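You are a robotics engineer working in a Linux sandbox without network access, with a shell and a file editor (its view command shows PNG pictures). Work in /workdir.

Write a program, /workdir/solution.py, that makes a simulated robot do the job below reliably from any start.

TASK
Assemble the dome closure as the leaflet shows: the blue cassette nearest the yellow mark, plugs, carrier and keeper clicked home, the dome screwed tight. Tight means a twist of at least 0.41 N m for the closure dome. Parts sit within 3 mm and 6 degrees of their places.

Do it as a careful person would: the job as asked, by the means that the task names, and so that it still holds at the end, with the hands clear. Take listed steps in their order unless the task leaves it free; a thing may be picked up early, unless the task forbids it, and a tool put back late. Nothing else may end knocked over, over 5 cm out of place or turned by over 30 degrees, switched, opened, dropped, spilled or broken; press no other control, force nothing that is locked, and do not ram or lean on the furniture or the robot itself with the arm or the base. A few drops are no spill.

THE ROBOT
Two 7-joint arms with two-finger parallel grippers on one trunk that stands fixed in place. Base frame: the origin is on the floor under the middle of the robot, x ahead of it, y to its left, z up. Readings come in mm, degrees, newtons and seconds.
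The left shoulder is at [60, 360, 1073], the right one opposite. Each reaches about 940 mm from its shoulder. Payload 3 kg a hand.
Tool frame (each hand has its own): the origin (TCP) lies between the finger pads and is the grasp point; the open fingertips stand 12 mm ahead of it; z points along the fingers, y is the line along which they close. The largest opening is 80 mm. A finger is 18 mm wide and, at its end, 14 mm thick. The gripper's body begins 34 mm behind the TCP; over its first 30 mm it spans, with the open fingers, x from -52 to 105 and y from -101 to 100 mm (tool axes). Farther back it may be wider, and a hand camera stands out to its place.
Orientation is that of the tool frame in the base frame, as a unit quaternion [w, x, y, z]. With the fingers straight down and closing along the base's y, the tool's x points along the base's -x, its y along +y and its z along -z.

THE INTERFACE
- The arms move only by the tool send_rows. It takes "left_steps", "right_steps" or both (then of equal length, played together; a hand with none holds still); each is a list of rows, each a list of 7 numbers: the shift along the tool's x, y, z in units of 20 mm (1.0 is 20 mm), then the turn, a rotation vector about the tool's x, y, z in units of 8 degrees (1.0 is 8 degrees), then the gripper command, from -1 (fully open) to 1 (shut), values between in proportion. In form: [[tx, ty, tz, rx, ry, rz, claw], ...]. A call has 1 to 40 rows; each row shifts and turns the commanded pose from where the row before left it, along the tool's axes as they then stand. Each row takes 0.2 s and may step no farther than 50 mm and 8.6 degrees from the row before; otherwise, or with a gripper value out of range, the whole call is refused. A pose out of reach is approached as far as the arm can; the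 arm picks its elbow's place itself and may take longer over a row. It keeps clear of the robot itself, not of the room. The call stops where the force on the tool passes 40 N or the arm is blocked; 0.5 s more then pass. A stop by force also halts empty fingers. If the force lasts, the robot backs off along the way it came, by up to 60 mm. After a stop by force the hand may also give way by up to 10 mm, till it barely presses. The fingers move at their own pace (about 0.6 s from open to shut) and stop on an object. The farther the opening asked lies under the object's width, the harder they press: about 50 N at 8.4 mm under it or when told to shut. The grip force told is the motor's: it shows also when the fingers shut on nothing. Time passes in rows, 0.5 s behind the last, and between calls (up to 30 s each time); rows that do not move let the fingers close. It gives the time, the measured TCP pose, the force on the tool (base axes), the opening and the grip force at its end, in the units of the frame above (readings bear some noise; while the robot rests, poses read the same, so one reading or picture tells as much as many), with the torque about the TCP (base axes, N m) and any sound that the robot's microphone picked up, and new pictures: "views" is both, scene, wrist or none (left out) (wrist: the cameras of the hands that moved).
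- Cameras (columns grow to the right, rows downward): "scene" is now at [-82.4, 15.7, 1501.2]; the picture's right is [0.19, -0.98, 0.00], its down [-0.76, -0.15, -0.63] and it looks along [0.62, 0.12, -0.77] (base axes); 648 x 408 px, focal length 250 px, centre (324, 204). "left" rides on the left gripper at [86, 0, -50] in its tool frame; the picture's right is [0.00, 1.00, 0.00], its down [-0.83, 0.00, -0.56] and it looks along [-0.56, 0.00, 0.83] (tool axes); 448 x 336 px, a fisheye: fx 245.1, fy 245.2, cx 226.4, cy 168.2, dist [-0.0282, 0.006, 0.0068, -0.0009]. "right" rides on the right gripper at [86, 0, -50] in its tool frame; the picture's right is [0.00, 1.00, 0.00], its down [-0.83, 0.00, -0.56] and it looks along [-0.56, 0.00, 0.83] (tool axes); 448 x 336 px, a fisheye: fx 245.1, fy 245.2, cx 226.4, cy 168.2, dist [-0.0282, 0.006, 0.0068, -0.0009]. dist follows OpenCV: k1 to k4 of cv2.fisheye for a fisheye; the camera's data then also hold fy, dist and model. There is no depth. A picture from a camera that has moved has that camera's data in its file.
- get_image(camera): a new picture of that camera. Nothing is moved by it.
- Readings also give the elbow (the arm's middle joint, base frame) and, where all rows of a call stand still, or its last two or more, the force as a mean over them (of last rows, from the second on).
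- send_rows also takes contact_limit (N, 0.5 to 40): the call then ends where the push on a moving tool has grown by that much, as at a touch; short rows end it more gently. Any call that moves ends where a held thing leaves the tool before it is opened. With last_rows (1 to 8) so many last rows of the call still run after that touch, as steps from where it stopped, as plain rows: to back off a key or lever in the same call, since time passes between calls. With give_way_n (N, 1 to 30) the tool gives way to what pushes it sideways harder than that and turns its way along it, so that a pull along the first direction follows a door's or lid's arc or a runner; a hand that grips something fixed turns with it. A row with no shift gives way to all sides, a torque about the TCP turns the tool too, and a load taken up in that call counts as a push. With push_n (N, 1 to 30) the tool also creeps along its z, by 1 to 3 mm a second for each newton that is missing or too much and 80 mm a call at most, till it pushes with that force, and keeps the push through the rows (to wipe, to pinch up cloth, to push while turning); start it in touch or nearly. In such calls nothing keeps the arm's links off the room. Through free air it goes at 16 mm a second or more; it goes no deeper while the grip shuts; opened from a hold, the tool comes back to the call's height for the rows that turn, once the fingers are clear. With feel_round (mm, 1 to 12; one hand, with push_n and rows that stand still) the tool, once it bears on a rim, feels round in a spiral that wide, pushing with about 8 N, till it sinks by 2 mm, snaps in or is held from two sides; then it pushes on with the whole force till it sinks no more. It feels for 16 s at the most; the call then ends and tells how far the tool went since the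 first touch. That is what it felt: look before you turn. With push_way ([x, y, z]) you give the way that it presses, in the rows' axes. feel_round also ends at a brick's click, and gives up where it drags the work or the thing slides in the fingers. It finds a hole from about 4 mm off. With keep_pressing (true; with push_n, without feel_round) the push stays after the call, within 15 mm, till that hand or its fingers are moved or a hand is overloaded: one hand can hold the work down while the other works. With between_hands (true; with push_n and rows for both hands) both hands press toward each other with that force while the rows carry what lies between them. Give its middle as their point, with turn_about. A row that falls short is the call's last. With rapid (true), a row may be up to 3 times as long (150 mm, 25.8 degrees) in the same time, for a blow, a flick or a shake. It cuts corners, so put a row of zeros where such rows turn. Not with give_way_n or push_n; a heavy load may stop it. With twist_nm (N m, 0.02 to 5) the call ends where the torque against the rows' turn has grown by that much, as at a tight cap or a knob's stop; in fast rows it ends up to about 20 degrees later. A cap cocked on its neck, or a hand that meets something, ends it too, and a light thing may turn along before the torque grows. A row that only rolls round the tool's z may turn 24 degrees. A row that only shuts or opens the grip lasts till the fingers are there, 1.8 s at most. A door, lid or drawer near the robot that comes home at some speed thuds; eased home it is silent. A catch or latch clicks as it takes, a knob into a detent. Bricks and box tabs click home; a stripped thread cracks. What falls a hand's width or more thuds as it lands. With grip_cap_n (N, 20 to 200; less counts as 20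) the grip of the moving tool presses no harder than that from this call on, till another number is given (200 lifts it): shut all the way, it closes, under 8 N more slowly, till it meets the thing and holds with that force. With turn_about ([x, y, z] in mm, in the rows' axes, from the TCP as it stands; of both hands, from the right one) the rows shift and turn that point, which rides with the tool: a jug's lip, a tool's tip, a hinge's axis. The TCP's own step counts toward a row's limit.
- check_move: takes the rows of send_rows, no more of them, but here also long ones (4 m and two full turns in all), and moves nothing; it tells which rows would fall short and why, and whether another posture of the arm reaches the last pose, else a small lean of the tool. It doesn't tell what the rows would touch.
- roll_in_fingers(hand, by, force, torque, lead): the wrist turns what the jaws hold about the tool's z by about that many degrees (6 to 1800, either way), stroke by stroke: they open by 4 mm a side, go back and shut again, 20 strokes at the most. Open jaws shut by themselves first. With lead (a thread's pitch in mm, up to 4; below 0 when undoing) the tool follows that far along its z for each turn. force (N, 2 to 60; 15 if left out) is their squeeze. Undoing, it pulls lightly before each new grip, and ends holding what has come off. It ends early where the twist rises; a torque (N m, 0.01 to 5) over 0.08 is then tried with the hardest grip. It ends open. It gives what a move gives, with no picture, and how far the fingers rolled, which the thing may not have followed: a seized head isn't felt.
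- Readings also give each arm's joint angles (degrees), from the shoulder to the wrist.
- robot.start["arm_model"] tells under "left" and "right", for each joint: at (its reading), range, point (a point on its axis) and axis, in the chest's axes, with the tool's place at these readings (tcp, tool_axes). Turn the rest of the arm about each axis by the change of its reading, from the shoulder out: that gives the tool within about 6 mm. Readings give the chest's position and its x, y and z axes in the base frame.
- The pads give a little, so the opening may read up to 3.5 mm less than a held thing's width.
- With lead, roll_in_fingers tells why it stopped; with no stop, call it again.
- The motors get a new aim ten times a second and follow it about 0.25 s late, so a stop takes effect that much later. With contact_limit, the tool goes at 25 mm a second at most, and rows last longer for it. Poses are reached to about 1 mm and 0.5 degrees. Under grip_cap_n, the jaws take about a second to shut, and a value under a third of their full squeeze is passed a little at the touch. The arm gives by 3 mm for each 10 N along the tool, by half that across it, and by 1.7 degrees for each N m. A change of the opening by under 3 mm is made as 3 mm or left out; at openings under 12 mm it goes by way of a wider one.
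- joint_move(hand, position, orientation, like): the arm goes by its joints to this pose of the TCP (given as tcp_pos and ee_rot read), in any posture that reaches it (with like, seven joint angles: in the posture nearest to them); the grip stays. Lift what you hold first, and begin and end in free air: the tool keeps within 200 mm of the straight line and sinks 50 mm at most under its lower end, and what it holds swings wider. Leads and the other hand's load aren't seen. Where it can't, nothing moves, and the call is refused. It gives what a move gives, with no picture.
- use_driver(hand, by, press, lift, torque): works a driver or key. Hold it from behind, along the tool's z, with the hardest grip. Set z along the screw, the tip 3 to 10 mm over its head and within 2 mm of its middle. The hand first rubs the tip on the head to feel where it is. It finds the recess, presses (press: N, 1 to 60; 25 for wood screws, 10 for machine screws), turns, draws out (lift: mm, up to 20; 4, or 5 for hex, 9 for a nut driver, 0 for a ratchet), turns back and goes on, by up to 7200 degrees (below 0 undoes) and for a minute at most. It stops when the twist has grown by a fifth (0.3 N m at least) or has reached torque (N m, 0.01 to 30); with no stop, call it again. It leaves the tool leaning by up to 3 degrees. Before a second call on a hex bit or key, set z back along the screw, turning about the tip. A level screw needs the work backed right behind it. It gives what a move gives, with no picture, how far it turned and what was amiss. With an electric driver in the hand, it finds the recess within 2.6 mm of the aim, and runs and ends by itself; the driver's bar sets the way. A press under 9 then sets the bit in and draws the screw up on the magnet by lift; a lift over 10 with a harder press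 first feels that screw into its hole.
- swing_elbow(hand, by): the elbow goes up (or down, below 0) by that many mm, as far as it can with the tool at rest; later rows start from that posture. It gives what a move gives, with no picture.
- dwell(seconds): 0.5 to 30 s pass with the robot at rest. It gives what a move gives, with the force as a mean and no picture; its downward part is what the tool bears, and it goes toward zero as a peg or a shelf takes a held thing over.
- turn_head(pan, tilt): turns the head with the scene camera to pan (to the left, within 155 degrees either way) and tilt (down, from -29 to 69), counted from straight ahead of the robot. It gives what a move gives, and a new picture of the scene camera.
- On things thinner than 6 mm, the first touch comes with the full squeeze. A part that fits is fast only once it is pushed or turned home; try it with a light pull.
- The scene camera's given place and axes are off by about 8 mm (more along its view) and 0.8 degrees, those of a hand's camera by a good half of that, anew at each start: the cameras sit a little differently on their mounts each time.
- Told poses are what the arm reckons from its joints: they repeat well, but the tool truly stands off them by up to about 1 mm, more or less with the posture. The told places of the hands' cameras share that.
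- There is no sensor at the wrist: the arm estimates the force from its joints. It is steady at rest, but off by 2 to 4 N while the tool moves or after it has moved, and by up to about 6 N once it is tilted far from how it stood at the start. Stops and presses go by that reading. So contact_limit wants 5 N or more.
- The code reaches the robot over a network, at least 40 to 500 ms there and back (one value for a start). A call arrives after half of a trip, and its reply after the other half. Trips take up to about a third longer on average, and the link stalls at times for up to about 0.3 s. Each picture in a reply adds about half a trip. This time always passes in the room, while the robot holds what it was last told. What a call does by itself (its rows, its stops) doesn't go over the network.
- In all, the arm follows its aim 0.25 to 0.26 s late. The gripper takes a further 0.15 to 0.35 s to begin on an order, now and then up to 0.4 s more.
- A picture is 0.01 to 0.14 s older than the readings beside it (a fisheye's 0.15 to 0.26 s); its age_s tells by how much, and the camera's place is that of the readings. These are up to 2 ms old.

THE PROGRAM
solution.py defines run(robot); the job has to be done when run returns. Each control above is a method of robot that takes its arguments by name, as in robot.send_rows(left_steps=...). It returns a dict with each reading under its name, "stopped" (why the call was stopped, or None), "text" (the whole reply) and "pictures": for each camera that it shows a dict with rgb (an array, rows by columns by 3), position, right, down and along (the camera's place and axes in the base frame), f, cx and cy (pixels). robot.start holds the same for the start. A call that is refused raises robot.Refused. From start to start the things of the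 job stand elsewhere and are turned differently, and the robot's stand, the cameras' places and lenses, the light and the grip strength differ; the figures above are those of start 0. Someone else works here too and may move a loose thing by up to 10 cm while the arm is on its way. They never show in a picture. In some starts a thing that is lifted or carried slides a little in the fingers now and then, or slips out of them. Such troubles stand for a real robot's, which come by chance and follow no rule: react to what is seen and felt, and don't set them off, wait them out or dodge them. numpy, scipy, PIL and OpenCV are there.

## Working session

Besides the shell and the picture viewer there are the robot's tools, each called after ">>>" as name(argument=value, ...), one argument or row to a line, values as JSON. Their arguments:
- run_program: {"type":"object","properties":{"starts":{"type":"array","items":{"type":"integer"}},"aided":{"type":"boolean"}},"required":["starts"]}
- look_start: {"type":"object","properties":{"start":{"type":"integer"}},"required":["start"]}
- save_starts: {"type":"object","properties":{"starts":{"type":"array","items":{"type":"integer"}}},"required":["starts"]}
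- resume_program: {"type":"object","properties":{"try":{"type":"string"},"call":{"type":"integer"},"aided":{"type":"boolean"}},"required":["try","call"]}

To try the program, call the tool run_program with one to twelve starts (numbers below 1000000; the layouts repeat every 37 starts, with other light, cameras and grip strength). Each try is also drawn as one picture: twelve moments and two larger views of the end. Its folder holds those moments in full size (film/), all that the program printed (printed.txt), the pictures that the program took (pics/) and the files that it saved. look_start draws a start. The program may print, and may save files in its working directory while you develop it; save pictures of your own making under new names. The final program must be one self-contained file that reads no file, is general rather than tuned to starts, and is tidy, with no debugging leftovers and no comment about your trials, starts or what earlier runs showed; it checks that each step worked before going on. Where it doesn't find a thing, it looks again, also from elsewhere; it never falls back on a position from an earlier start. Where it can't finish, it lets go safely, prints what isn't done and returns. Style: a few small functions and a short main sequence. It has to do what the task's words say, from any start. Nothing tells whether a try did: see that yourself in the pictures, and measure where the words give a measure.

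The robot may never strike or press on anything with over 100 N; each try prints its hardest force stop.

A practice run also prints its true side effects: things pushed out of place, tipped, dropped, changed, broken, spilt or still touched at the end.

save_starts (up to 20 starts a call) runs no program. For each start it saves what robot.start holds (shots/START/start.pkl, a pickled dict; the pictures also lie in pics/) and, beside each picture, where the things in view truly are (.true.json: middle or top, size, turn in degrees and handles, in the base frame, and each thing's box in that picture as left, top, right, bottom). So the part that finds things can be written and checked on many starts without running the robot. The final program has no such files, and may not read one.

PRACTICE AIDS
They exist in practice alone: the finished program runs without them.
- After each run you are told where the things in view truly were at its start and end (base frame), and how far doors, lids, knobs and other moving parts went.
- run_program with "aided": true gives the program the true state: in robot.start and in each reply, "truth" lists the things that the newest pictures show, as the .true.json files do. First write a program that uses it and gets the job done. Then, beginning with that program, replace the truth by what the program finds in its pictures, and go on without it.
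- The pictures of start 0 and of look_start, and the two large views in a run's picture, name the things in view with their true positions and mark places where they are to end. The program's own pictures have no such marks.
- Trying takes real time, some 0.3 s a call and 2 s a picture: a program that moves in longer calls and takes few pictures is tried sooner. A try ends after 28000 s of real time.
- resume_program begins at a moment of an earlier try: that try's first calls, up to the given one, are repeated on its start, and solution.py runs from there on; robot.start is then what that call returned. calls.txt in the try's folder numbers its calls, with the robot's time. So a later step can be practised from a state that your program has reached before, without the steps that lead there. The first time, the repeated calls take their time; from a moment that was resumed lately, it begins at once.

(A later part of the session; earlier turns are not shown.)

```bash
cd /workdir/dev; cat p40_arm.py p50_plan.py
```

```text
# ---------------------------------------------------------------- the arms

DOWN = turn(y=180)
HAND = Shape(box(-21, 21, -103, 103, -112, -34), box(-52, -21, -18, 18, -86, -46), cyl(48, -290, -112),
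             box(21, 106, -22, 22, -90, -47), box(106, 119, -22, 22, -90, -62))


class Trouble(Exception):
    """A step did not go as it should."""


class Moved(Trouble):
    """A thing is no longer where it was seen."""


class Refused(Trouble):
    """The robot won't make a move."""


class Chain:
    """An arm's kinematics, for many postures at once."""

    def __init__(self, model, chest, outward):
        self.rest = np.radians(model["at"])
        self.low, self.high = np.radians(model["range"]).T
        self.low[3] = max(self.low[3], np.radians(20))  # the elbow is stretched out before its stop
        self.points, self.axes = np.add(model["point"], chest), unit(model["axis"])
        self.points[5] -= 90 * outward * self.axes[5]  # in the wrist's housing, which stands out on the inner side
        self.tool = shift(*np.add(model["tcp"], chest))
        self.tool[:3, :3] = Rotation.from_matrix(np.transpose(model["tool_axes"])).as_matrix()

    def forward(self, angles):
        """Tool poses, and a point on and the direction of each joint's axis."""
        pose, points, axes = np.tile(np.eye(4), (len(angles), 1, 1)), [], []
        for point, axis, angle in zip(self.points, self.axes, (angles - self.rest).T[..., None, None]):
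            points.append(pose[:, :3, :3] @ point + pose[:, :3, 3])
            axes.append(pose[:, :3, :3] @ axis)
            k = np.cross(np.eye(3), axis)
            pose[:, :3, :3] = pose[:, :3, :3] @ (np.eye(3) + np.sin(angle) * k + (1 - np.cos(angle)) * k @ k)
            pose[:, :3, 3] = points[-1] - pose[:, :3, :3] @ point
        return pose @ self.tool, np.stack(points, 1), np.stack(axes, 1)

    def strain(self, angles):
        """A cost that grows near the joints' limits and as the elbow swings out, and its slope."""
        half = (self.high - self.low) / 2
        u, swing = (angles - self.low) / half - 1, angles * [0, 0, 1, 0, 0, 0, 0]
        return (2 * u ** 8 + 0.1 * u ** 2 + 0.3 * swing ** 2).sum(1), (16 * u ** 7 + 0.2 * u) / half + 0.6 * swing

    def solve(self, goals, angles):
        """Joint angles for the goals, found from the given ones, and their strain (inf if out of reach)."""
        for ease in [0.12] * 30 + [0] * 6:
            pose, points, axes = self.forward(angles)
            twist = Rotation.from_matrix(goals[:, :3, :3] @ pose[:, :3, :3].transpose(0, 2, 1)).as_rotvec()
            error = np.hstack([(goals - pose)[:, :3, 3] / 300, twist])
            moves = np.concatenate([np.cross(axes, pose[:, None, :3, 3] - points) / 300, axes], 2)
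            step = -ease * self.strain(angles)[1].clip(-1, 1)
            rest = error - (step[:, None] @ moves)[:, 0]
            step += (moves @ np.linalg.solve(moves.transpose(0, 2, 1) @ moves + 0.002 * np.eye(6), rest[..., None]))[..., 0]
            step /= np.maximum(1, np.abs(step).max(1, keepdims=True) / 0.5)
            angles = np.clip(angles + step, self.low + 0.12, self.high - 0.12)
        return angles, np.where(np.linalg.norm(error, axis=1) < 0.003, self.strain(angles)[0], np.inf)

    def postures(self, goals):
        """The least strained joint angles for each goal, and that strain."""
        seeds = self.rest * [1, 1, 0, 1, 0, 1, 0] + np.radians([[0] * 6 + [roll] for roll in (-150, -45, 60)])
        angles, strain = self.solve(np.repeat(goals, 3, axis=0), np.tile(seeds, (len(goals), 1)))
        best = np.arange(len(goals)) * 3 + strain.reshape(-1, 3).argmin(1)
        return angles[best], strain[best]


@lru_cache(maxsize=None)
def fingers(opening):
    return Fingers(opening)


def clearance(things, tool, opening, joints=None, load=None):
    """The least distance of a hand, its forearm (given the joints' points) and its load from the things."""
    bodies = [(HAND, tool), (fingers(round(opening)), tool)] + ([(load.shape, tool @ load.in_hand)] if load else [])
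    least = min(apply(tool, HAND.skin)[:, 2].min() - TABLE, 40)
    for thing in (t for t in things if t.pose is not None and t is not load):
        for shape, pose in bodies:
            least = shape.gap(pose, thing.shape, thing.pose, least) if least > 0 else least
        for end, radius in () if joints is None else ((joints[4], 85), (joints[5], 65)):
            forearm = apply(inv(thing.pose), np.linspace(joints[3], end, 8))
            least = min(least, thing.shape.distance(forearm).min() - radius, end[2] - TABLE - radius)
    return least


class Arm:
    """One arm: its readings, its camera and its moves among the things."""

    def __init__(self, robot, side, things):
        self.robot, self.side, self.things, self.reply = robot, side, things, robot.start
        self.outward = 1 if side == "left" else -1
        self.chain = Chain(robot.start["arm_model"][side], robot.start["chest position"], self.outward)
        self.mount, self.opening, self.load, self.clicked, self.tried = CAMERA_MOUNT, 80.0, None, False, []
        self.home = shift(300, 660 * self.outward, 1130) @ DOWN

    def read(self, name):
        return np.array(self.reply[f"{self.side}_{name}"], float)

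    @property
    def pose(self):
        pose = shift(*self.read("tcp_pos"))
        pose[:3, :3] = Rotation.from_quat(np.roll(self.read("ee_rot"), -1)).as_matrix()
        return pose

    @property
    def width(self):
        return float(self.read("width"))

    @property
    def angles(self):
        return np.radians(self.read("joint angles"))

    def order(self, control, **arguments):
        """Calls one of the robot's controls; returns why it was stopped, if so."""
        try:
            self.reply = control(**arguments)
        except self.robot.Refused as refusal:
            raise Refused(str(refusal))
        self.clicked |= any(word in str(self.reply.get("heard")) for word in ("snap", "click"))
        if self.load:
            self.load.pose = self.pose @ self.load.in_hand
            if "left the tool" in str(self.reply["stopped"]):
                raise Trouble(f"the {self.load.name} has slipped out of the fingers")
        return self.reply["stopped"]

    def send(self, steps, **options):
        """Plays steps (mm and degrees, in the tool's axes); returns why they were stopped, if so."""
        claw = float(np.clip(1 - self.opening / 40, -1, 1))
        rows = [[*map(float, np.divide(step, [20, 20, 20, 8, 8, 8])), claw] for step in steps]
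        return self.order(self.robot.send_rows, **{f"{self.side}_steps": rows}, **options)

    def grip(self, opening, **options):
        self.opening = min(opening, 80.0)
        self.send([np.zeros(6)], **options)
        return self.width

    def glide(self, *goals, pace=25.0, **options):
        """Moves the tool in straight lines through the goals, by 'pace' mm a row; returns why it stopped, if so."""
        steps = []
        for start, goal in zip((self.pose, *goals), goals):
            way, twist = (inv(start) @ goal)[:3, 3], turn_between(start, goal)
            n = int(max(np.linalg.norm(way) / pace, np.linalg.norm(twist) / 8.4)) + 1
            steps += [np.r_[apply(turn(*-twist * i / n), way), twist] / n for i in range(n)]
        for first in range(0, len(steps), 40):
            if self.send(steps[first:first + 40], **options):
                break
        return self.reply["stopped"]

    def move(self, *goals, **options):
        """Glides through the goals and makes sure of arriving; a hand that was pressing gets there at the second go."""
        stopped = self.glide(*goals, **options)
        if not stopped and apart(self.pose, goals[-1]) > 3:
            stopped = self.glide(goals[-1], **options)
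        if stopped or apart(self.pose, goals[-1]) > 8:
            raise Trouble(stopped or f"the {self.side} arm falls short")

    def push(self, force):
        """Presses straight down with this force for a moment."""
        self.send([np.zeros(6)] * 7, push_n=force, push_way=(-self.pose[2, :3]).tolist())
        say(self, f'push{force}')

    def look(self):
        self.send([np.zeros(6)], views="wrist")
        return View(self.reply["pictures"][self.side], self.pose @ self.mount, [(fingers(round(self.width)), self.pose)])

    def headroom(self, tool, joints):
        """How far a pose on the way must be raised to pass everything."""
        for rise in range(0, 330, 15):
            pose = lifted(tool, rise)
            lowest = apply(pose @ self.load.in_hand, self.load.shape.skin)[:, 2].min() if self.load else np.inf
            if min(lowest, pose[2, 3] - 25) > TABLE + 12 and \
                    clearance(self.things, pose, self.width, joints + rise * UP, self.load) > 18:
                return rise
        raise Trouble("no free way")

    def route(self, goal, angles, straight):
        """Stops on the way to the goal, no higher than need be, and their postures."""
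        start = self.pose
        legs = 1 + int(max(np.linalg.norm((goal - start)[:3, 3]) / 160, np.abs(angles - self.angles).max() / 0.7))
        postures = np.linspace(self.angles, angles, 5 * legs + 1)
        path, joints, _ = self.chain.forward(postures)
        offsets = straight * (np.linspace(start[:3, 3], goal[:3, 3], len(path)) - path[:, :3, 3])
        path[:, :3, 3] += offsets
        path[0], path[-1] = start, goal
        rises = [self.headroom(*at) for at in zip(path, joints + offsets[:, None])]
        floor = path[::5, 2, 3] + [max(rises[max(k - 4, 0):k + 5]) for k in range(0, len(path), 5)]
        path[::5, 2, 3] = np.minimum(np.maximum.accumulate(floor), np.maximum.accumulate(floor[::-1])[::-1])
        return path[::5], postures[::5]

    def travel(self, goal, angles=None):
        """Goes over the things to the goal, in short legs so that the arm takes the planned postures."""
        angles = self.chain.postures(goal[None])[0][0] if angles is None else angles
        stops, postures = self.route(goal, angles, straight=True)
        if np.isinf(self.chain.solve(stops, postures)[1]).any():
            note('CURVED', self.side, show(self.pose), show(goal))
            stops, postures = self.route(goal, angles, straight=False)
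        if self.glide(stops[0]):
            raise Trouble(self.reply["stopped"])
        for stop, posture in zip(stops[1:], postures[1:]):
            self.swing(stop, posture)
        self.move(goal, pace=15, contact_limit=12)

    def swing(self, goal, angles):
        """Goes to the goal by the joints, in the posture nearest to these angles; if that is refused, by rows."""
        quaternion = np.roll(Rotation.from_matrix(goal[:3, :3]).as_quat(), 1)
        try:
            stopped = self.order(self.robot.joint_move, hand=self.side, position=goal[:3, 3].tolist(),
                                 orientation=quaternion.tolist(), like=np.degrees(angles).tolist())
        except Refused:
            note('REFUSED', self.side, show(self.pose), show(goal))
            stopped = self.glide(goal, contact_limit=15)
        if stopped:
            raise Trouble(stopped)

    @property
    def parked(self):
        return apart(self.pose, self.home) < 20

    def park(self):
        if not self.parked:
            self.travel(self.home)

    def calibrate(self):
        """Finds how the camera sits on the hand from the edges of its own fingers, turning from a busy background."""
        for heading in (0, -50, 50, -100, 100):
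            if heading:
                self.travel(shift(450, 300 * self.outward, 1080) @ turn(z=heading) @ DOWN)
            sights = []
            for opening in (20, 50, 80):
                self.grip(opening)
                sights.append((View(self.look().lens, CAMERA_MOUNT), Fingers(self.width), np.eye(4)))
            starts = (CAMERA_MOUNT @ shift(*offset) @ inv(CAMERA_MOUNT)
                      for offset in product((-9, -3, 3, 9), (-9, -3, 3, 9), range(-18, 19, 6)))
            fit = max((refine(sights, start, CAMERA_MOUNT, [4, 4, 4, 0.4, 0.4, 0.4], worth=500) for start in starts),
                      key=lambda f: f.quality)
            if fit.quality > 0.66:
                self.mount = inv(fit.pose) @ CAMERA_MOUNT
                return
        raise Trouble(f"the {self.side} camera doesn't show its fingers")


# ---------------------------------------------------------------- ways to hold and move a part

# A grip's pose is the tool's, in the part's frame. A kind of part may be put down in its 'rests' and may also
# have fallen into its 'falls'; let go in one of its 'tips', it sinks onto a rest. It looks the same in all its 'likes'.
# Counted up from its seat, it enters at 'entry', has room for the fingers at 'drop', and is guided from 'catch'.
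# One that clicks home has a 'press': the fingertips on its top.
Grip = namedtuple("Grip", "pose width opening cost")
Kind = namedtuple("Kind", "shape rests falls likes grips entry drop catch press tips",
                  defaults=([], [np.eye(4)], [], 0, 0, 0, None, []))
Way = namedtuple("Way", "cost arm grip tool angles")
Move = namedtuple("Move", "cost pick goal")


def grips(frame, width, opening, pitches, cost=0.0):
    """Grips that close along the frame's y, pitched about it; below 0 the camera is on the lower side."""
    return [Grip(frame @ turn(y=pitch) @ DOWN, width, opening, cost + abs(pitch) / 500) for pitch in pitches]


UPRIGHT, ACROSS, ENDWISE, HALF_TURN = np.eye(4), turn(z=90), turn(x=-90), turn(z=180)
ROUND, TWO_WAY = [turn(z=angle) for angle in range(0, 360, 15)], [UPRIGHT, HALF_TURN]
EITHER_END = TWO_WAY + [shift(z=79.8) @ turn(x=180) @ like for like in TWO_WAY]
KINDS = {
    "leaflet": Kind(LEAFLET, [turn(x=-29.5)]),
    "stand": Kind(STAND, [UPRIGHT], [], TWO_WAY),
    "base": Kind(BASE, [UPRIGHT], [], TWO_WAY,
                 grips(shift(85, 0, 20), 22, 42, [50, 55]) + grips(shift(-85, 0, 20), 22, 42, [-10, -19, -32])),
    "ring": Kind(RING, [UPRIGHT], [], ROUND,
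                 grips(shift(0, 46, 13.7), 6, 26, [0]) + grips(shift(0, 46, 16), 6, 26, [25], 0.5), entry=28, drop=28),
    "plug": Kind(PLUG, [shift(z=7.9) @ turn(y=90)], [UPRIGHT, shift(z=21.1) @ turn(y=180)], ROUND,
                 grips(shift(z=22), 15.8, 32, [-45, 0]) +
                 grips(shift(z=14.5), 15.8, 32, [-65, -90, 90, 115, 135, -132], 0.2) +
                 grips(shift(z=10.5) @ ENDWISE, 21.3, 38, [0], 0.3) +
                 grips(shift(z=10.5) @ ENDWISE @ HALF_TURN, 21.3, 38, [0], 0.3),
                 entry=7, drop=3, catch=4, press=Grip(shift(z=33.7) @ DOWN, 1, 0, 0), tips=[turn(y=112)]),
    "carrier": Kind(CARRIER, [shift(z=15) @ turn(x=90), UPRIGHT], [shift(z=29) @ turn(y=90)], TWO_WAY,
                    grips(shift(z=57) @ ACROSS, 58, 76, [-45, 0]) +
                    grips(shift(z=30) @ ACROSS, 58, 76, [-65, -90, 90, 115, 135]) +
                    grips(shift(0, 6, 4.8) @ ENDWISE, 9.5, 26, [0, 30], 0.3) +
                    grips(shift(0, 6, 4.8) @ ENDWISE @ HALF_TURN, 9.5, 26, [0, 30], 0.3),
                    entry=8, catch=8.5, press=Grip(shift(z=79.8) @ ACROSS @ DOWN, 38, 38, 0)),
    "cassette": Kind(CASSETTE, [UPRIGHT, shift(z=3) @ turn(x=90)], [shift(z=8), shift(z=24.5) @ turn(y=90)], EITHER_END,
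                     grips(shift(0, -6, 74) @ ACROSS, 49, 64, [0]) + grips(shift(0, 6, 74) @ ACROSS, 49, 64, [0]) +
                     grips(shift(0, 12, 80) @ ACROSS, 49, 64, [-45], 0.5) + grips(shift(0, 11, 40) @ ACROSS, 49, 64, [-90]) +
                     grips(shift(-22, 0, 40), 6, 26, [-90], 1.0) + grips(shift(z=74), 6, 26, [0], 2.5),
                     entry=58, catch=12, tips=[turn(x=20) @ turn(y=90)]),
    "keeper": Kind(KEEPER, [UPRIGHT, shift(z=15.4) @ turn(x=90)], [], TWO_WAY,
                   grips(shift(z=13.7), 31, 48, [0, 20, 40]) + grips(shift(z=13.7) @ ACROSS, 56, 74, [0, 20, 40], 0.1) +
                   grips(shift(z=7) @ ACROSS, 56, 74, [-45, -90, -127], 1.0),
                   entry=12, catch=4.5, press=Grip(shift(z=25.9) @ ACROSS @ DOWN, 16, 16, 0), tips=[turn(x=97)]),
    "dome": Kind(DOME, [UPRIGHT, shift(z=47) @ turn(y=90)], [], ROUND,
                 grips(shift(z=143.7), 46, 62, [0]) + grips(shift(z=146.5), 46, 62, [-25, -45, -65]) +
                 grips(shift(-8, 0, 141), 46, 62, [-90], 0.3) + grips(shift(0, 45.3, 1), 3.5, 24, [120, 135, 150], 1.5),
                 entry=100, catch=9),
}
TAN, BLACK, GREY, WHITE = (0, 0, 0), (-0.27, -0.08, 0.2), (-0.05, -0.09, 0.18), (0.08, -0.07, 0.15)
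RED, ORANGE, GREEN, BLUE = (-0.14, 0.7, 0.07), (-0.12, 0.4, -0.18), (-0.16, -0.5, -0.19), (-0.18, -0.4, 0.55)


class Thing:
    """One of the things on the table; its seat is its assembled pose in the base's frame."""

    def __init__(self, things, name, kind, colour, seat=None):
        self.things, self.name, self.kind, self.colour, self.seat = things, name, KINDS[kind], colour, seat
        self.shape, self.pose, self.mounted, self.grip, self.in_hand = self.kind.shape, None, {}, None, None
        self.astray = False  # whether it may have fallen
        things.append(self)

    @property
    def others(self):
        return [t for t in self.things if t not in self.pieces and t.pose is not None]

    @property
    def pieces(self):
        """The thing and all that is mounted on it, with their poses in its frame."""
        return {self: UPRIGHT, **self.mounted}

    @property
    def middle(self):
        return apply(self.pose, self.shape.mid)

    def put(self, pose):
        for piece, offset in self.pieces.items():
            piece.pose = pose @ offset

    def supposing(self, pose, question):
        """The answer to a question if the thing had this pose."""
        before = self.pose
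        self.put(pose)
        answer = question()
        self.put(before)
        return answer


def off_table(tool, opening):
    """The tool pose, raised as far as its fingertips need."""
    corners = list(product((-9, 9), (-opening / 2 - 14, opening / 2 + 14), [12.2]))
    return lifted(tool, max(TABLE + 1.5 - apply(tool, corners)[:, 2].min(), 0))


def workable(arm, tool):
    """Whether the wrist is clear of both shoulders, and the hand's lean and its jaws' slant suit its height."""
    height, (x, y, _) = tool[2, 3] - TABLE, apply(tool, -200 * UP)
    own, other = (np.hypot(x - 60, y - 360 * side) for side in (arm.outward, -arm.outward))
    return own > 190 and other > 260 and \
        lean(tool) < (92 if height > 120 else 68) and abs(tool[2, 1]) < (0.72 if height > 35 else 0.15)


def best_way(arm, thing, grip, tools, opening, rise):
    """Of these tool poses, the one that the arm can come to and leave most easily, and has tried least; None if none."""
    tools = np.array([off_table(t, opening) for t in tools if workable(arm, t)])
    if not len(tools):
        return None
    angles, strain = arm.chain.postures(tools)
    if np.isfinite(strain).any():
        near = np.concatenate([tools @ shift(z=-50), lifted(tools, rise)])
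        strain = np.maximum(strain, arm.chain.solve(near, np.tile(angles, (2, 1)))[1].reshape(2, -1).max(0))
    for tool in arm.tried:
        strain += 0.5 * (apart(tools, tool) < 50) + 0.3 * (np.linalg.norm((tools - tool)[:, :3, 3], axis=1) < 50)
    others, best = [t for t in arm.things if t is not thing], None
    for k in np.argsort(strain)[:np.isfinite(strain).sum()]:
        if best and best.cost < strain[k] + 0.1:
            break
        tool, joints = tools[k], arm.chain.forward(angles[k:k + 1])[1][0]
        room = min(clearance(others, tool, opening, joints), clearance(others, tool, grip.width - 1) + 0.5)
        for pose in (tool @ shift(z=-25), tool @ shift(z=-50), lifted(tool, 40)):
            room = min(room, clearance(others, pose, opening)) if room > 0 else room
        cost = strain[k] + 2 / (1 + max(room, 0)) + abs(tool[2, 1])
        if room > 0 and (not best or cost < best.cost):
            best = Way(cost, arm, grip, tool, angles[k])
    return best


def easiest(arms, thing, grip, tools, rise):
    """The best way of any of the arms to one of these tool poses; None if none."""
    ways = (best_way(arm, thing, grip, tools, grip.opening, rise) for arm in arms)
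    return min(filter(None, ways), key=lambda way: way.cost, default=None)


def pickups(arms, thing, pose, skews=(0,)):
    """The ways to take hold of the thing where it has this pose."""
    found = (best_way(arm, thing, grip, [pose @ like @ grip.pose @ turn(z=skew)
                                         for like, skew in product(thing.kind.likes, skews)], grip.opening, 40)
             for arm in arms for grip in thing.kind.grips)
    return sorted(filter(None, found), key=lambda way: way.cost + way.grip.cost)


def placing(arm, thing, grip, in_hand, goal, hover=30):
    """The best way to set the thing at the goal, in any of its like turns."""
    tools = [goal @ like @ inv(in_hand) for like in thing.kind.likes]
    return best_way(arm, thing, grip, tools, grip.width + 10, thing.kind.entry + 20 if goal[2, 3] > TABLE + 35 else hover)


def cheapest_move(picks, thing, pose, goal):
    best = None
    for pick in picks:
        cost = pick.cost + pick.grip.cost
        if best and best.cost < cost + 0.1:
            break
        place = placing(pick.arm, thing, pick.grip, inv(pick.tool) @ pose, goal)
        if place and (not best or cost + place.cost < best.cost):
            best = Move(cost + place.cost, pick, goal)
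    return best


def stages(thing, spots):
    """Poses in which to put the thing down for a new grip: roomy and near ones first."""
    points = np.c_[spots, np.full(len(spots), TABLE + 12)]
    room = np.min([t.shape.distance(apply(inv(t.pose), points)) for t in thing.others], axis=0)
    merit, places = np.minimum(room - thing.shape.half.max(), 60) - 0.2 * np.linalg.norm(spots - [520, 0], axis=1), []
    for _ in range(6):
        places.append(spots[merit.argmax()])
        merit[np.linalg.norm(spots - places[-1], axis=1) < 70] = -np.inf
    for rests, (x, y) in product((thing.kind.rests, thing.kind.tips), places):
        for rest, yaw in product(rests, (0, 45, -45, 90, -90, 180)):
            centred = shift(*-apply(rest, thing.shape.mid)[:2], -apply(rest, thing.shape.skin)[:, 2].min()) @ rest
            top = np.degrees(np.arctan2(rest[1, 2], rest[0, 2]))
            pose = shift(x, y, TABLE) @ turn(z=180 - top + yaw) @ centred
            if all(thing.shape.gap(pose, t.shape, t.pose, 12) >= 12 for t in thing.others):
                yield pose


def plan(arms, thing, seat, stages):
    """The next move for the thing: to its seat, or else to one of the stages, where it can be taken better."""
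    picks = pickups(arms, thing, thing.pose)
    best, makeshifts = cheapest_move(picks, thing, thing.pose, seat), []
    if not picks and thing.shape is not CASSETTE:  # jaws that come askew turn a part straight, unless it is thin
        picks = [way for way in pickups(arms, thing, thing.pose, skews=(-25, 25))
                 if fingers(way.grip.opening).gap(way.tool, thing.shape, thing.pose) > 0]
    for tried, stage in enumerate(stages if picks else []):
        if best and best.cost < 3 + tried / 3:
            break
        first, rest = cheapest_move(picks, thing, thing.pose, stage), thing.shape.levelled(stage)
        second = first and cheapest_move(pickups(arms, thing, rest), thing, rest, seat)
        makeshifts += [first._replace(cost=first.cost + tried / 10)] if first else []
        if second and (not best or first.cost + second.cost + 0.5 < best.cost):
            best = first._replace(cost=first.cost + second.cost + 0.5)
    return best or min(makeshifts, key=lambda move: move.cost, default=None)
```

```bash
cd /workdir/dev; cat p55_find.py p57_fallen.py p60_bench.py; cat x_log.py x5.py z8.py
```

```text
# ---------------------------------------------------------------- finding things by colour and silhouette

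def level_grid(centre, cell, n):
    steps = np.arange(-n, n + 1) * cell
    return centre + np.dstack([*np.meshgrid(steps, steps), np.zeros((2 * n + 1,) * 2)])


def charts(view, thing, grid):
    """Where on the grid the view is free, where it shows the thing's colours, and where the table's."""
    seen = view.sees(grid)
    return seen, view.likeness(grid, *{piece.colour for piece in thing.pieces}) * seen, view.likeness(grid, TAN) * seen


def patches(view, thing, height):
    """Points at this height where the view shows a patch of about the thing's colour and size, with their scores."""
    size = thing.shape.half.max()
    cell = max(size / 4, 5)
    grid = level_grid([*apply(view.pose, 200 * UP)[:2], TABLE + height], cell, int(520 / cell))
    _, colour, table = charts(view, thing, grid)
    within, around, on_table = (cv2.GaussianBlur(chart, (0, 0), spread * size / cell)
                                for chart, spread in ((colour, 0.7), (colour, 1.4), (table, 1.4)))
    blob = (within - around) * (0.1 + on_table)
    peaks = (blob >= cv2.dilate(blob, np.ones((7, 7)))) & (blob > 0.003)
    return sorted(zip(blob[peaks], grid[peaks]), key=itemgetter(0), reverse=True)[:3]


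def silhouette(view, thing, rest, point):
    """The resting pose near the line of sight to the point that fills its colour best, with a score."""
    shape, cell, eye, mid = thing.shape, thing.shape.cell, view.eye, apply(rest, thing.shape.mid)
    centre = eye + (point - eye) * (eye[2] - TABLE - mid[2]) / (eye[2] - point[2])
    seen, colour, table = charts(view, thing, level_grid(centre, cell, 39))
    gains = np.float32([colour - 0.5 * seen, 0.5 * seen - colour + 0.3 * table])
    cloud = np.vstack([apply(offset, piece.shape.cloud) for piece, offset in thing.pieces.items()])
    poses = [shift(*centre[:2], TABLE) @ turn(z=yaw) @ shift(*-mid[:2]) @ rest for yaw in range(0, 360, 12)]
    stencils = np.zeros((len(poses), 2, 53, 53), np.float32)
    for pose, (inside, around) in zip(poses, stencils):
        rays = apply(pose, cloud) - eye
        x, y = (np.rint((eye[i] - centre[i] + rays[:, i] * (centre[2] - eye[2]) / np.minimum(rays[:, 2], -1)) / cell) for i in (0, 1))
        keep = np.maximum(np.abs(x), np.abs(y)) <= 26
        inside[26 + y[keep].astype(int), 26 + x[keep].astype(int)] = 1
        filled = cv2.dilate(inside, np.ones((3, 3)))
        inside[:], around[:] = cv2.erode(filled, np.ones((3, 3))), cv2.dilate(filled, np.ones((7, 7))) - filled
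    stencils /= stencils.sum((2, 3), keepdims=True) + 1
    scores = irfft2((rfft2(gains, (80, 80)) * rfft2(stencils, (80, 80)).conj()).sum(1))[:, :27, :27]
    tops = scores.max((1, 2))
    peaks = [k for k in np.argsort(-tops) if tops[k] >= max(tops[k - 1], tops[(k + 1) % len(tops)], tops.max() - 0.15)]
    return [(tops[k], shift(*(np.array(cv2.minMaxLoc(scores[k])[3]) - 13) * cell) @ poses[k]) for k in peaks[:3]]


def measure(views, thing, pose, slack, frame=None, search=16):
    """Fits the thing, with all that is mounted on it, to the views; its slack counts along the base's axes or frame's."""
    pieces = thing.pieces.items()
    sights = [(view.toward(thing, *((p.shape, pose @ o) for p, o in pieces if p is not piece)), piece.shape, offset)
              for view in views for piece, offset in pieces]
    return refine(sights, pose, shift(*apply(pose, thing.shape.mid)) if frame is None else frame, slack, search)


def guesses(views, thing, rest):
    """Distinct poses in this rest whose silhouettes match in one of the views, with their scores; the best first."""
    shape, found, kept = thing.shape, [], []
    for view in views:
        for _, point in patches(view, thing, shape.half.min()):
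            score, pose = silhouette(view, thing, rest, point)[0]
            found += silhouette(view, thing, rest, apply(pose, shape.mid)) if score > 0.3 else []
    for score, pose in sorted(found, key=lambda f: -f[0]):
        middle, end = apply(pose, [shape.mid, shape.mid + shape.half * (UP if thing.kind.likes is ROUND else 1)])
        free = all(t.shape.distance(apply(inv(t.pose), middle)) > 0.7 * shape.half.min() for t in thing.others)
        if free and sum(np.abs(end - k).max() < 3 * shape.cell for k in kept) < 2:
            kept.append(end)
            yield score, pose


def sheet_guesses(views, thing, rest):
    """Likewise for the leaflet: a white sheet that faces the robot, with the table before it."""
    across = range(-195, 196, 65)
    cues = [(apply(rest, list(product(across, [0], (15, 100, 187, 290)))), WHITE, 2),
            (apply(rest, list(product((-230, 230), [0], (60, 150, 240)))), WHITE, -0.5),
            (np.array(list(product(across, [-18], [0]))), TAN, 1)]
    poses = np.array([turn(z=bearing - 90) @ shift(0, far, TABLE) @ turn(z=yaw)
                      for bearing, far, yaw in product(range(-50, 51, 2), range(600, 1150, 25), range(-56, 57, 7))])
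    scores = np.zeros(len(poses))
    for view, (points, colour, weight) in product(views, cues):
        points = points @ poses[:, :3, :3].transpose(0, 2, 1) + poses[:, None, :3, 3]
        scores += weight * np.mean((view.likeness(points, colour) - 0.5) * view.sees(points), axis=1) / len(views)
    return ((scores[k], poses[k] @ rest) for k in np.argsort(-scores))


def candidates(views, thing):
    """The best guesses for each way in which the thing may rest, with their scores; the best first."""
    guess, views = sheet_guesses if thing.shape is LEAFLET else guesses, [view.toward(thing) for view in views]
    return sorted((g for rest in thing.kind.rests + thing.kind.falls for g in islice(guess(views, thing, rest), 10)),
                  key=itemgetter(0), reverse=True)


def find(views, thing):
    """Looks for the thing anywhere within reach in these views; returns whether it is found."""
    fits, doubt, last, poses = [], 1.5 + thing.shape.cell, thing.pose, candidates(views, thing)
    for score, pose in poses + ([] if last is None else [(poses[0][0] if poses else 0, last)]):
        if fits and score < fits[0][0] - 0.3:
            continue
        fit = measure(views, thing, pose, [doubt, doubt, 0.5, 0.3, 0.3, 5])
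        moved = 0 if last is None else min(np.linalg.norm((fit.pose - last)[:2, 3]), 200)
        if fit.quality > 0.4 and fit.pose[0, 3] > 180 and np.hypot(*fit.pose[:2, 3]) < 1150:
            fits.append((score, 0.3 * score + fit.quality + 0.15 * np.log(fit.count) - moved / 1000, fit))
    if fits:
        fit = max(fits, key=lambda f: f[1])[2]
        likes = fit.pose @ np.array([turn(z=a) for a in range(360)] if thing.kind.likes is ROUND else thing.kind.likes)
        like = fit.pose if last is None else min(likes, key=lambda p: np.linalg.norm(turn_between(last, p)))
        note(thing.name, 'found', fit._replace(pose=like), last)
        thing.put(like)
    return bool(fits)


# ---------------------------------------------------------------- finding a part that has fallen and lies anyhow

def hints(views, thing):
    """Distinct places where the views show the thing's colour, on the table or on other things; the best first."""
    found, kept = [patch for view in views for height in (20, 55) for patch in patches(view.only_for(thing), thing, height)], []
    for _, point in sorted(found, key=itemgetter(0), reverse=True):
        if 200 < point[0] < 1000 and all(np.linalg.norm((point - other)[:2]) > 50 for other in kept):
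            kept.append(point)
    return kept


def cover(views, thing, poses):
    """For each pose, how much more of the thing's colour than of others its silhouettes cover."""
    points, normals = (v @ poses[:, :3, :3].transpose(0, 2, 1) for v in thing.shape.facets)
    points, total = points + poses[:, None, :3, 3], 0
    for view in views:
        far = np.linalg.norm(points - view.eye, axis=-1)
        area = np.abs((normals * (points - view.eye)).sum(-1)) / far * (500 / far) ** 2
        total += np.mean(area * (view.likeness(points, thing.colour) - 0.5) * view.sees(points), axis=1) / len(views)
    return total - np.maximum(TABLE - points[..., 2].min(1), 0) / 100


def tumbled(views, thing, point):
    """The poses near the point that cover best: many random ones are varied ever less, and thinned out."""
    rng, size, centring = np.random.default_rng(0), thing.shape.half.max(), shift(*-thing.shape.mid)

    def jolted(poses, millimetres, degrees):
        moves = np.tile(np.eye(4), (len(poses), 1, 1))
        moves[:, :3, 3] = rng.normal(size=(len(poses), 3)) * millimetres
        moves[:, :3, :3] = Rotation.from_rotvec(rng.normal(size=(len(poses), 3)) * degrees, degrees=True).as_matrix()
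        return poses @ moves

    poses = jolted(np.tile(shift(*point[:2], TABLE + 15 + size / 2), (1200, 1, 1)), 16, 150)
    for scale in np.geomspace(1, 0.08, 8):
        scores = cover(views, thing, poses @ centring)
        for _ in range(10):
            tries = jolted(poses, scale * (4 + size / 8), scale * 18)
            new = cover(views, thing, tries @ centring)
            poses[new > scores], scores = tries[new > scores], np.maximum(new, scores)
        poses = poses[np.argsort(-scores)[:len(poses) // 2 + 6]]
    return poses @ centring


def find_fallen(views, thing, point):
    """Looks for the thing near the point in views from several sides; returns whether it is found."""
    masked, last, fits = [view.only_for(thing) for view in views], thing.pose, []
    for pose in tumbled(masked, thing, point):
        pose = pose @ shift(z=8) @ turn(x=180) if thing.shape is RING and pose[2, 2] < 0 else pose
        for start, tilt in ((pose, 7), (thing.shape.levelled(pose), 0.3)):
            rough = measure(views, thing, start, [3, 3, 4, tilt, tilt, 7])
            fits.append(measure(views, thing, rough.pose, [2, 2, 3, tilt, tilt, 6], search=8))
    if find(views, thing):
        fits.append(measure(views, thing, thing.pose, FLAT, search=0))
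    covers = cover(masked, thing, np.array([fit.pose for fit in fits]))
    merits = [fit.quality + 0.2 * np.log(fit.count + 1) + 0.06 * (np.abs(fit.pose[2, :3]).max() > 0.9997) for fit in fits]
    best = np.argmax(merits + 0.5 * covers / np.abs(covers).max(initial=0.01))
    note(thing.name, f'fallen c{covers[best]:.2f} {best}/{len(fits)}', fits[best], None)
    found = fits[best].quality > 0.35 and covers[best] > 0.05
    thing.pose = fits[best].pose if found else last
    return found


# ---------------------------------------------------------------- keeping track of the table

SLOTS = [shift(0, y, 8) for y in (-42, 0, 42)]
LOOKOUTS = [[(370, 200, 0), (700, 200, 0)], [(520, 60, -45), (600, 420, 30)],
            [(740, 100, -20), (400, 420, 70)], [(330, 100, -100)]]
STANCES = [(-20, 200), (60, 200), (-20, 320), (110, 320), (240, 320)]  # how far back from a point, and how high


class Bench:
    """The arms and the things; the parts are listed in the leaflet's order."""

    def __init__(self, robot):
        things = self.things = []
        self.arms = [Arm(robot, side, things) for side in ("left", "right")]
        self.leaflet = Thing(things, "leaflet", "leaflet", WHITE)
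        self.base = Thing(things, "base", "base", BLACK)
        self.dome = Thing(things, "dome", "dome", BLACK, shift(z=41))
        self.cassettes = [Thing(things, f"{name} cassette", "cassette", colour, shift(0, y, 54))
                          for name, colour, y in (("green", GREEN, 9), ("orange", ORANGE, 0), ("blue", BLUE, -9))]
        self.stand = Thing(things, "stand", "stand", BLACK)
        self.carrier = Thing(things, "carrier", "carrier", GREY, shift(z=44.3))
        self.ring = Thing(things, "ring", "ring", ORANGE, shift(z=24))
        self.keeper = Thing(things, "keeper", "keeper", WHITE, shift(z=124.3))
        self.plugs = [Thing(things, f"{name} plug", "plug", RED, shift(0, y, 44.3)) for name, y in (("first", 29), ("second", -29))]
        self.parts = [self.ring, *self.plugs, self.carrier, *self.cassettes, self.keeper, self.dome]
        self.stand.mounted, self.spots = dict(zip(self.cassettes, SLOTS)), None

    def go(self, way, goal):
        """Takes the way's arm to the goal, with the other one out of its way."""
        for arm in self.arms:
            if arm is not way.arm:
                arm.park()
        way.arm.tried.append(way.tool)
        way.arm.travel(goal, way.angles)

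    def start_afresh(self):
        """Forgets which tool poses have been tried."""
        for arm in self.arms:
            arm.tried.clear()

    @property
    def free_arms(self):
        return [arm for arm in self.arms if not arm.load]

    def look_at(self, point, headings=range(0, 360, 15), stances=STANCES):
        """A picture from as nearly above the point as a hand can easily get."""
        ways = []
        for rank, (back, height) in enumerate(stances):
            tools = [shift(*point[:2], TABLE + height) @ turn(z=heading) @ shift(-back) @ DOWN for heading in headings]
            for way in filter(None, (best_way(arm, None, Grip(None, 80, 80, 0), tools, 80, 0) for arm in self.free_arms)):
                ways.append((way.cost + 2 * rank + np.linalg.norm((way.arm.pose - way.tool)[:3, 3]) / 700, way))
        if not ways:
            return []
        way = min(ways, key=itemgetter(0))[1]
        self.go(way, way.tool)
        way.arm.grip(80)
        return [way.arm.look()]

    def survey(self, missing):
        """Finds these things, looking from more places and at last from close by while one is missing; returns the views."""
        views = []
        for arm in self.arms:
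            arm.park()
        for places in LOOKOUTS:
            for arm in self.free_arms:
                arm.grip(80)
                for x, y, heading in places:
                    arm.travel(shift(x, y * arm.outward, 1060) @ turn(z=heading * arm.outward) @ DOWN)
                    views.append(arm.look())
                arm.park()
            missing = [thing for thing in missing if not find(views, thing)]
            if not missing:
                break
        for thing in (t for t in missing if t is not self.leaflet):
            if not self.hunt(views, thing):
                raise Trouble(f"the {thing.name} isn't found")
        return views

    def hunt(self, views, thing):
        """Looks from three sides at each place where the views hint at the thing; returns whether it is found."""
        for point in hints(views, thing)[:3]:
            around = [view for side in (0, 120, 240) for view in
                      self.look_at(point, range(side - 30, side + 31, 15), STANCES[3 if thing is self.dome else 1:])]
            if find_fallen(around, thing, point) if thing in self.parts else find(around, thing):
                return True
        return False

    def search(self, thing, views=None):
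        """Finds a thing again that may have been moved or may have fallen, a cassette perhaps back into a slot."""
        locate = self.hunt if thing.astray else find
        if not locate(views or self.look_at(thing.middle), thing):
            self.survey([thing])
            locate(self.look_at(thing.middle), thing)
        for slot in SLOTS if thing in self.cassettes else []:
            vacant = all(slot is not taken for taken in self.stand.mounted.values())
            if vacant and np.linalg.norm(apply(self.stand.pose @ slot, CASSETTE.mid) - thing.middle) < 14:
                self.stand.mounted[thing], thing.pose = slot, self.stand.pose @ slot

    def take_stock(self):
        """Finds everything, and the spots between the things where a part may be put down."""
        views = self.survey([thing for thing in self.things if thing not in self.cassettes])
        self.sort_cassettes(views)
        self.find_mark(views)
        hull = cv2.convexHull(np.float32([t.middle[:2] for t in self.things if t is not self.leaflet]))
        self.spots = np.array([spot for spot in product(range(250, 950, 20), range(-700, 700, 20))
                               if cv2.pointPolygonTest(hull, spot, False) >= 0], float)

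    def sort_cassettes(self, views):
        """Tells by their colours which cassette stands in which slot."""
        stand, strip = self.stand, np.array([list(product(range(-18, 19, 6), [0], (72, 76)))], float)

        def match(cassette, slot):
            points = apply(stand.pose @ slot, strip)
            return sum(np.mean(v.likeness(points, cassette.colour) * v.shows(v.project(points))) for v in views)

        order = max(permutations(self.cassettes), key=lambda order: sum(map(match, order, SLOTS)))
        if min(map(match, order, SLOTS)) < 0.2:
            raise Trouble("the cassettes' colours aren't seen")
        stand.mounted = dict(zip(order, SLOTS))
        stand.put(stand.pose)

    def find_mark(self, views):
        """Turns the base's frame so that the yellow mark lies on its -y side."""
        base, mark = self.base, np.array(list(product(range(-8, 9, 2), range(-55, -48), (16, 22))), float)
        heading = np.degrees(np.arctan2(base.pose[1, 0], base.pose[0, 0]))
        for side in (None, 0, 90, -90):
            if side is not None:
                views = self.look_at(base.middle, heading + side + np.array([-20, 0, 20] if side else [0, 180]))
                base.put(measure(views, base, base.pose, FLAT).pose)
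            yellow = [max([np.percentile(-sample(v.tints, v.project(apply(base.pose @ flip, mark)))[..., 2], 90) for v in views
                           if v.sees(apply(base.pose @ flip, mark[None])).all()], default=0) for flip in (UPRIGHT, HALF_TURN)]
            note('mark', np.round(yellow, 2))
            if max(yellow) > max(0.25, min(yellow) + 0.18):
                return base.put(base.pose @ (UPRIGHT if yellow[0] > yellow[1] else HALF_TURN))
        raise Trouble("the yellow mark isn't seen")

import pickle
LOG=[]; NOTES=[]; BENCH=[]
class Spy:
    def __init__(s,r): s.r=r; s.start=r.start; s.Refused=r.Refused; s.n=0
    def __getattr__(s,name):
        f=getattr(s.r,name)
        def g(**k):
            r=f(**k); s.n+=1; LOG.append((name,k,r)); return r
        return g
def save_log():
    pickle.dump(LOG,open('log.pkl','wb'))
    pickle.dump((dict(BENCH[0].arms[0].robot.start),NOTES),open('notes.pkl','wb'))
def say(arm,tag=''):
    r=arm.reply
    extra=[l for l in r['text'].split('\n') if not l.startswith(('t:','left_','right_','chest','head pan','truth','left joints allow','right joints allow','stops so far')) and l.strip()]
    print(f"[{arm.robot.n}] {tag} {arm.read('tcp_pos')} F{np.array(r.get(arm.side+'_mean force',arm.read('contact_force'))).round(0)} w{arm.width}",' | '.join(e.split('): ')[-1][:30] if e.startswith('stopped in') else e[:200] for e in extra))
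def true_of(name):
    key={'base':'closure base','stand':'slotted stand','carrier':'carrier','keeper':'keeper'}.get(name,'plug' if 'plug' in name else name.split()[0])
    return [t for t in (LOG[-1][2].get('truth') or []) if key in t['name']]
def tell(*a): pass
_init=Bench.__init__
def _new(self,r): _init(self,r); BENCH.append(self)
Bench.__init__=_new
def snapshot():
    b=BENCH[0]
    return dict(n=len(LOG),spots=b.spots,things={t.name:(t.pose,{p.name:o for p,o in t.mounted.items()},t.in_hand,[i for i,g in enumerate(t.kind.grips) if g is t.grip]) for t in b.things},
        arms=[(a.mount,a.opening,a.load and a.load.name,{k:v for k,v in a.reply.items() if k not in('pictures','truth','arm_model')}) for a in b.arms])
def note(*a):
    a=list(a); rec=None
    for i,f in enumerate(a):
        if isinstance(f,Fit):
            old=a[i+1]; fr=a[i+2] if len(a)>i+2 else None
            d=show(f.pose) if old is None else np.r_[(f.pose-old)[:3,3],turn_between(old,f.pose)].round(1) if fr is None else show(inv(fr)@f.pose@inv(old)@fr)
            th=[t for t in BENCH[0].things if t.name==a[0]][0]; mid=apply(f.pose,th.shape.mid)
            tr=sorted(true_of(a[0]),key=lambda t:np.linalg.norm(mid-t['centre']))
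            err=f"E{(mid-tr[0]['centre']).round(0)}" if tr and a[0]!='leaflet' else ''
            rec=(a[0],a[1],tuple(f),old,tr[:1]); a=a[:i]+[f'q{f.quality:.2f} n{f.count}',d,err]; break
    NOTES.append((rec or str(a[0]),snapshot()))
    print(f' {len(LOG)}',*a,flush=True)

_run=run
def run(robot):
    import sys,builtins
    np.set_printoptions(precision=2,suppress=True,linewidth=200)
    out=sys.stdout; f=open('out.txt','w'); sys.stdout=f
    try: _run(Spy(robot))
    finally:
        sys.stdout=out; f.close(); save_log()
        print(''.join(l[:110].rstrip()+'\n' for l in open('out.txt') if l.rstrip().endswith('again') and not l.startswith((' ','[')) or l.startswith(('Stopped','The clo'))))
exec(open('/workdir/dev/rp.py').read())
L,start,N=run_of(sys.argv[1])
def yaw(r,s):
    T=Rotation.from_quat(np.roll(r[s+'_ee_rot'],-1)).as_matrix(); return np.degrees(np.arctan2(T[1,1],T[0,1])).round(1)
for c in range(int(sys.argv[2]),int(sys.argv[3]),int(sys.argv[4])):
    n,k,r=L[c-1]; print(c,n[:5],*[f"{s[0]} {np.array(r[s+'_tcp_pos'])} y{yaw(r,s)} w{r[s+'_width']} g{r[s+'_grip_force']} F{np.array(r[s+'_contact_force']).round()}" for s in('left','right')],r.get('heard') or '',(r['stopped'] or '')[:40])
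for c in range(int(sys.argv[2])-6,int(sys.argv[3])+40):
    tr=[(t['name'][8:],t['centre'],t['yaw']) for t in L[c-1][2].get('truth') or [] if 'closure' in t['name']]
    if L[c-1][2].get('pictures'): print(c,tr)
```

```bash
cd /workdir; ls runs | tail -5; ls runs/043* | head -20; cat dev/o.sh; for d in runs/03[678]*/*/ runs/04[123]*/*/; do if [ -f $d/out.txt ]; then echo -n "$d "; grep ' twist ' $d/out.txt | python3 -c "
import sys,re
v=[[float(x) for x in re.findall(r'-?\d+\.?\d*',l.split('twist')[1])] for l in sys.stdin if 'rolled' not in l]
print([round((a[0]-a[1])/2,2) for a in v if len(a)==2])"; fi; done
```

```text
043_start137
043_start138
043_start139
043_start140
043_start141
runs/043_start130:
calls.txt
film
film.png
log.pkl
notes.pkl
out.txt
pics
printed.txt
solution.py

runs/043_start131:
calls.txt
film
film.png
log.pkl
notes.pkl
out.txt
pics
printed.txt
#!/bin/bash
# o.sh RUN from to : log lines between call numbers
grep -v -E "^(right|left|chest|head|stops so)" /workdir/runs/$1*/out.txt | awk -v a=${2:-0} -v b=${3:-9999} '{ if (match($0,/^ ?\[?[0-9]+/)) {s=substr($0,RSTART,RLENGTH); gsub(/[^0-9]/,"",s); n=s+0}; if(n>=a&&n<=b) print }' | sed -E 's/ +/ /g; s/\[ /[/g; s/the force on the tool changed/touch/' | cut -c1-${4:-150}
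```

```bash
cd /workdir; for d in runs/03[678]_*/ runs/04[123]_*/; do if [ -f $d/out.txt ]; then echo -n "$(basename $d) "; grep -E '^ [0-9]+ twist ' $d/out.txt | python3 -c "
import sys,re
v=[[float(x) for x in re.findall(r'-?\d+\.?\d*',l.split('twist')[1])] for l in sys.stdin if 'rolled' not in l]
print(*[round((a[0]-a[1])/2,2) for a in v if len(a)==2])"; fi; done; cd dev; ./o.sh 043_start131 | grep -E "rolled|dome|twist" | cut -c1-330 | tail -90 | head -60
```

```text
036_start55 -0.11 -0.07 0.11 0.36 0.3 0.51 0.55 0.69
036_start56 0.1 0.23 0.33 0.4 0.64 0.86
036_start60 0.02 -0.01 0.24 0.47 0.59 0.69 0.73
036_start61 0.11 0.3 0.29 0.53 0.61 0.6 0.85
036_start62 -0.17 -0.27 -0.08 -0.02 0.19 0.32 0.52 0.66
036_start63 0.03 -0.04 0.05 0.18 0.38 0.55 0.53 0.55 0.6 0.67 0.72 0.78
036_start64 0.15 0.08 0.27 0.36 0.66 0.72 0.8 0.73 0.66 0.94
036_start65 0.1 0.11 0.32 0.59 0.65 0.85
036_start66 -0.05 -0.18 0.18 0.39 0.34 0.47 0.66 0.57 0.89
036_start70 0.14 0.29 0.46 0.38 0.66 0.78 0.85
037_start43 0.36 0.26 0.41 0.56 0.84 0.9 1.04 1.12
037_start47 -0.1 -0.06 0.22 0.29 0.45 0.68
037_start54 -0.15 0.04 0.23 0.18 0.51 0.59
037_start56 0.06 0.18 0.28 0.38 0.45 0.63 0.84
037_start67 
037_start68 -0.43 -0.4 -0.06 -0.02 0.27
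037_start69 0.27 0.06 0.19 0.45 0.67 0.62 0.81 0.96 0.98
037_start71 0.05 0.06 0.3 0.57 0.6 0.76
037_start72 -0.04 0.04 0.15 0.34 0.52 0.66 0.8
037_start73 -0.03 -0.09 0.1 0.16 0.31 0.81
038_start104 -0.03 -0.01 0.21 0.39 0.53 0.69
038_start105 -0.03 -0.02 -0.04 0.23 0.22 0.46 0.53 0.54 0.84
038_start109 -0.15 -0.1 0.01 -0.03 0.34 0.55 0.57
038_start79 0.43 0.28 0.4 0.7 0.89 0.9 0.97 1.14
038_start81 
038_start82 0.16 0.11 0.29 0.57 0.61 0.79 0.8 0.86
038_start85 -0.14 -0.3 -0.01 0.07 0.32 0.56
038_start87 0.42 0.74 0.76 1.02 1.11 0.82 1.1 1.35
038_start88 -0.12 -0.09 -0.04 0.11 0.22 0.51 0.69
038_start93 0.06 -0.04 0.28 0.25 0.5 0.88
038_start96 -0.41 -0.3 -0.35 -0.32 0.04 -0.03 -0.21 0.1 -0.06 0.12 0.19 0.18 0.19 -0.14 -0.21 -0.12 0.12 0.22 0.11 0.02 0.17 0.14 0.06 0.28 0.27 0.22 0.28 0.42
038_start97 0.28 0.35 0.39 0.45 0.73 0.77 0.9 0.83 1.09
041_start130 
041_start131 
041_start132 
041_start133 
041_start134 
041_start135 
042_start131 
042_start132 
042_start133 -0.08 -0.09 0.15 0.15 0.41 0.61
042_start134 -0.21 -0.28 -0.04 0.08 0.19 0.26 0.46 0.41 0.65
042_start135 0.17 -0.04 0.08 0.28 0.46 0.53 0.73 0.66 0.73 0.91
042_start155 -0.11 0.02 0.05 0.21 0.49 0.51 0.6
043_start130 
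043_start131 -0.01 0.01 0.14 0.19 0.55 0.23 0.45 0.28 0.23 0.12 0.26 0.36 0.35 0.53 0.21 0.11 0.51 0.25 0.35 0.49 0.4 0.56 0.36 0.34 0.34 0.15 0.47 0.14 0.15 0.15 0.4 -0.09 0.01 0.26 0.49 0.55 0.72
043_start136 -0.06 0.17 0.09 0.28 0.42 0.58 0.69
043_start137 -0.1 -0.12 -0.02 0.15 0.31 0.33 0.53 0.55 0.59 0.66
043_start138 
043_start139 0.1 0.06 0.17 0.42 0.47 0.77 0.82
043_start140 -0.18 -0.31 -0.02 -0.1 0.2 0.15 0.14 0.02 0.18 -0.01 0.25 0.04 0.25 0.23 0.12 0.16 0.0 0.24 0.34 0.55
043_start141 -0.04 -0.04 0.24 0.24 0.47 0.68
 61 dome found q0.77 n1153 [654.3 -104.3 786.9 48.1 80.4 -48.1] E[-1. -1. -0.]
 1827 dome found q0.90 n185 [0.4 0.7 -0.2 -0.2 -0. 0. ] E[-0. 0. -0.]
 1827 PLAN dome right [3] 0.5 direct
 1834 dome tracked q0.76 n90 [0. 0.5 -0.3 0.2 0. -0. ] E[-0. 0. -1.]
 1837 dome tracked q0.79 n66 [-0.2 0.5 0.5 -0. 0. 0. ] E[-0. 1. -0.]
 1840 dome held q0.72 n68 [-0.1 0.1 0.3 -0.1 -0.7 0.1] E[-1. 1. -0.]
 1840 dome loose q0.75 n68 [-0.3 0. 0.7 -0.1 -0.3 0.2] E[-1. 1. -0.]
 1849 dome held q0.65 n68 [-0.1 0.2 0.3 -0.1 -0.9 0.1] E[-1. -0. -1.]
 1849 dome loose q0.65 n68 [-0.5 0.1 0.6 -0.1 -0.5 0.2] E[-1. -0. -1.]
 1851 dome held q0.65 n68 [-0.1 0.1 0.3 -0.1 -0.9 0.2] E[-1. -1. -1.]
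 1851 dome loose q0.65 n68 [-0.3 0.1 0.6 -0.1 -0.5 0.2] E[-1. -1. -1.]
 1856 dome seated q0.66 n90 [-1.1 -0.5 0.1 0.4 0.3 0. ] E[-0. -0. -1.]
 1877 dome down q0.39 n200 [-0.5 1.5 0.5 0.2 0.2 0. ] E[-1. 1. -0.]
[1879] rolled [470.8 98.9 917.7] F[2. 2. 2.] w71.6 fingers rolled: 900.0 | strokes: 7
[1880] rolled [470.1 99.2 916.9] F[2. 1. 2.] w71.6 fingers rolled: 176.0 | strokes: 4 | stopped: the twist at the wrist rose to the torque asked for
 1882 twist [0.32 0.35]
 1885 twist [0.12 0.1 ]
 1888 twist [0.27 -0.01]
 1891 twist [0.7 0.31]
 1894 twist [0.87 -0.23]
 1897 twist [0.48 0.02]
 1900 twist [0.69 -0.22]
 1903 twist [0.54 -0.01]
 1906 twist [0.52 0.07]
 1909 twist [0.4 0.17]
 1912 twist [0.58 0.06]
 1915 twist [0.89 0.17]
 1918 twist [0.58 -0.13]
 1921 twist [0.9 -0.16]
 1924 twist [0.52 0.11]
 1927 twist [0.41 0.19]
 1930 twist [0.93 -0.09]
 1933 twist [0.52 0.02]
 1936 twist [0.52 -0.19]
 1939 twist [0.87 -0.12]
 1942 twist [0.92 0.12]
 1945 twist [0.94 -0.19]
 1948 twist [0.55 -0.16]
 1951 twist [0.52 -0.16]
 1954 twist [0.54 -0.14]
 1957 twist [0.43 0.13]
 1960 twist [0.86 -0.09]
 1963 twist [0.41 0.13]
 1966 twist [0.47 0.16]
 1969 twist [0.31 0.01]
 1972 twist [0.58 -0.22]
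dome: the twist doesn't rise; trying again
 2051 dome down q0.41 n198 [0.1 4.1 -6.9 0.6 0.1 0. ] E[-1. 2. 2.]
[2053] rolled [511.1 -0.5 918.8] F[3. 1. 1.] w72.1 fingers rolled: 1.0 | strokes: 2 | stopped: the twist at the wrist rose to the torque asked for
 2055 twist [0.4 0.58]
 2058 twist [0.47 0.45]
 2061 twist [0.59 0.08]
 2064 twist [0.88 -0.11]
 2067 twist [0.87 -0.24]
 2070 twist [1.05 -0.38]
 2073 dome down q0.45 n198 [0.1 1.8 -1.1 0.4 -0.1 0. ] E[-0. 3. 2.]
The closure is assembled and its dome is tight.
```

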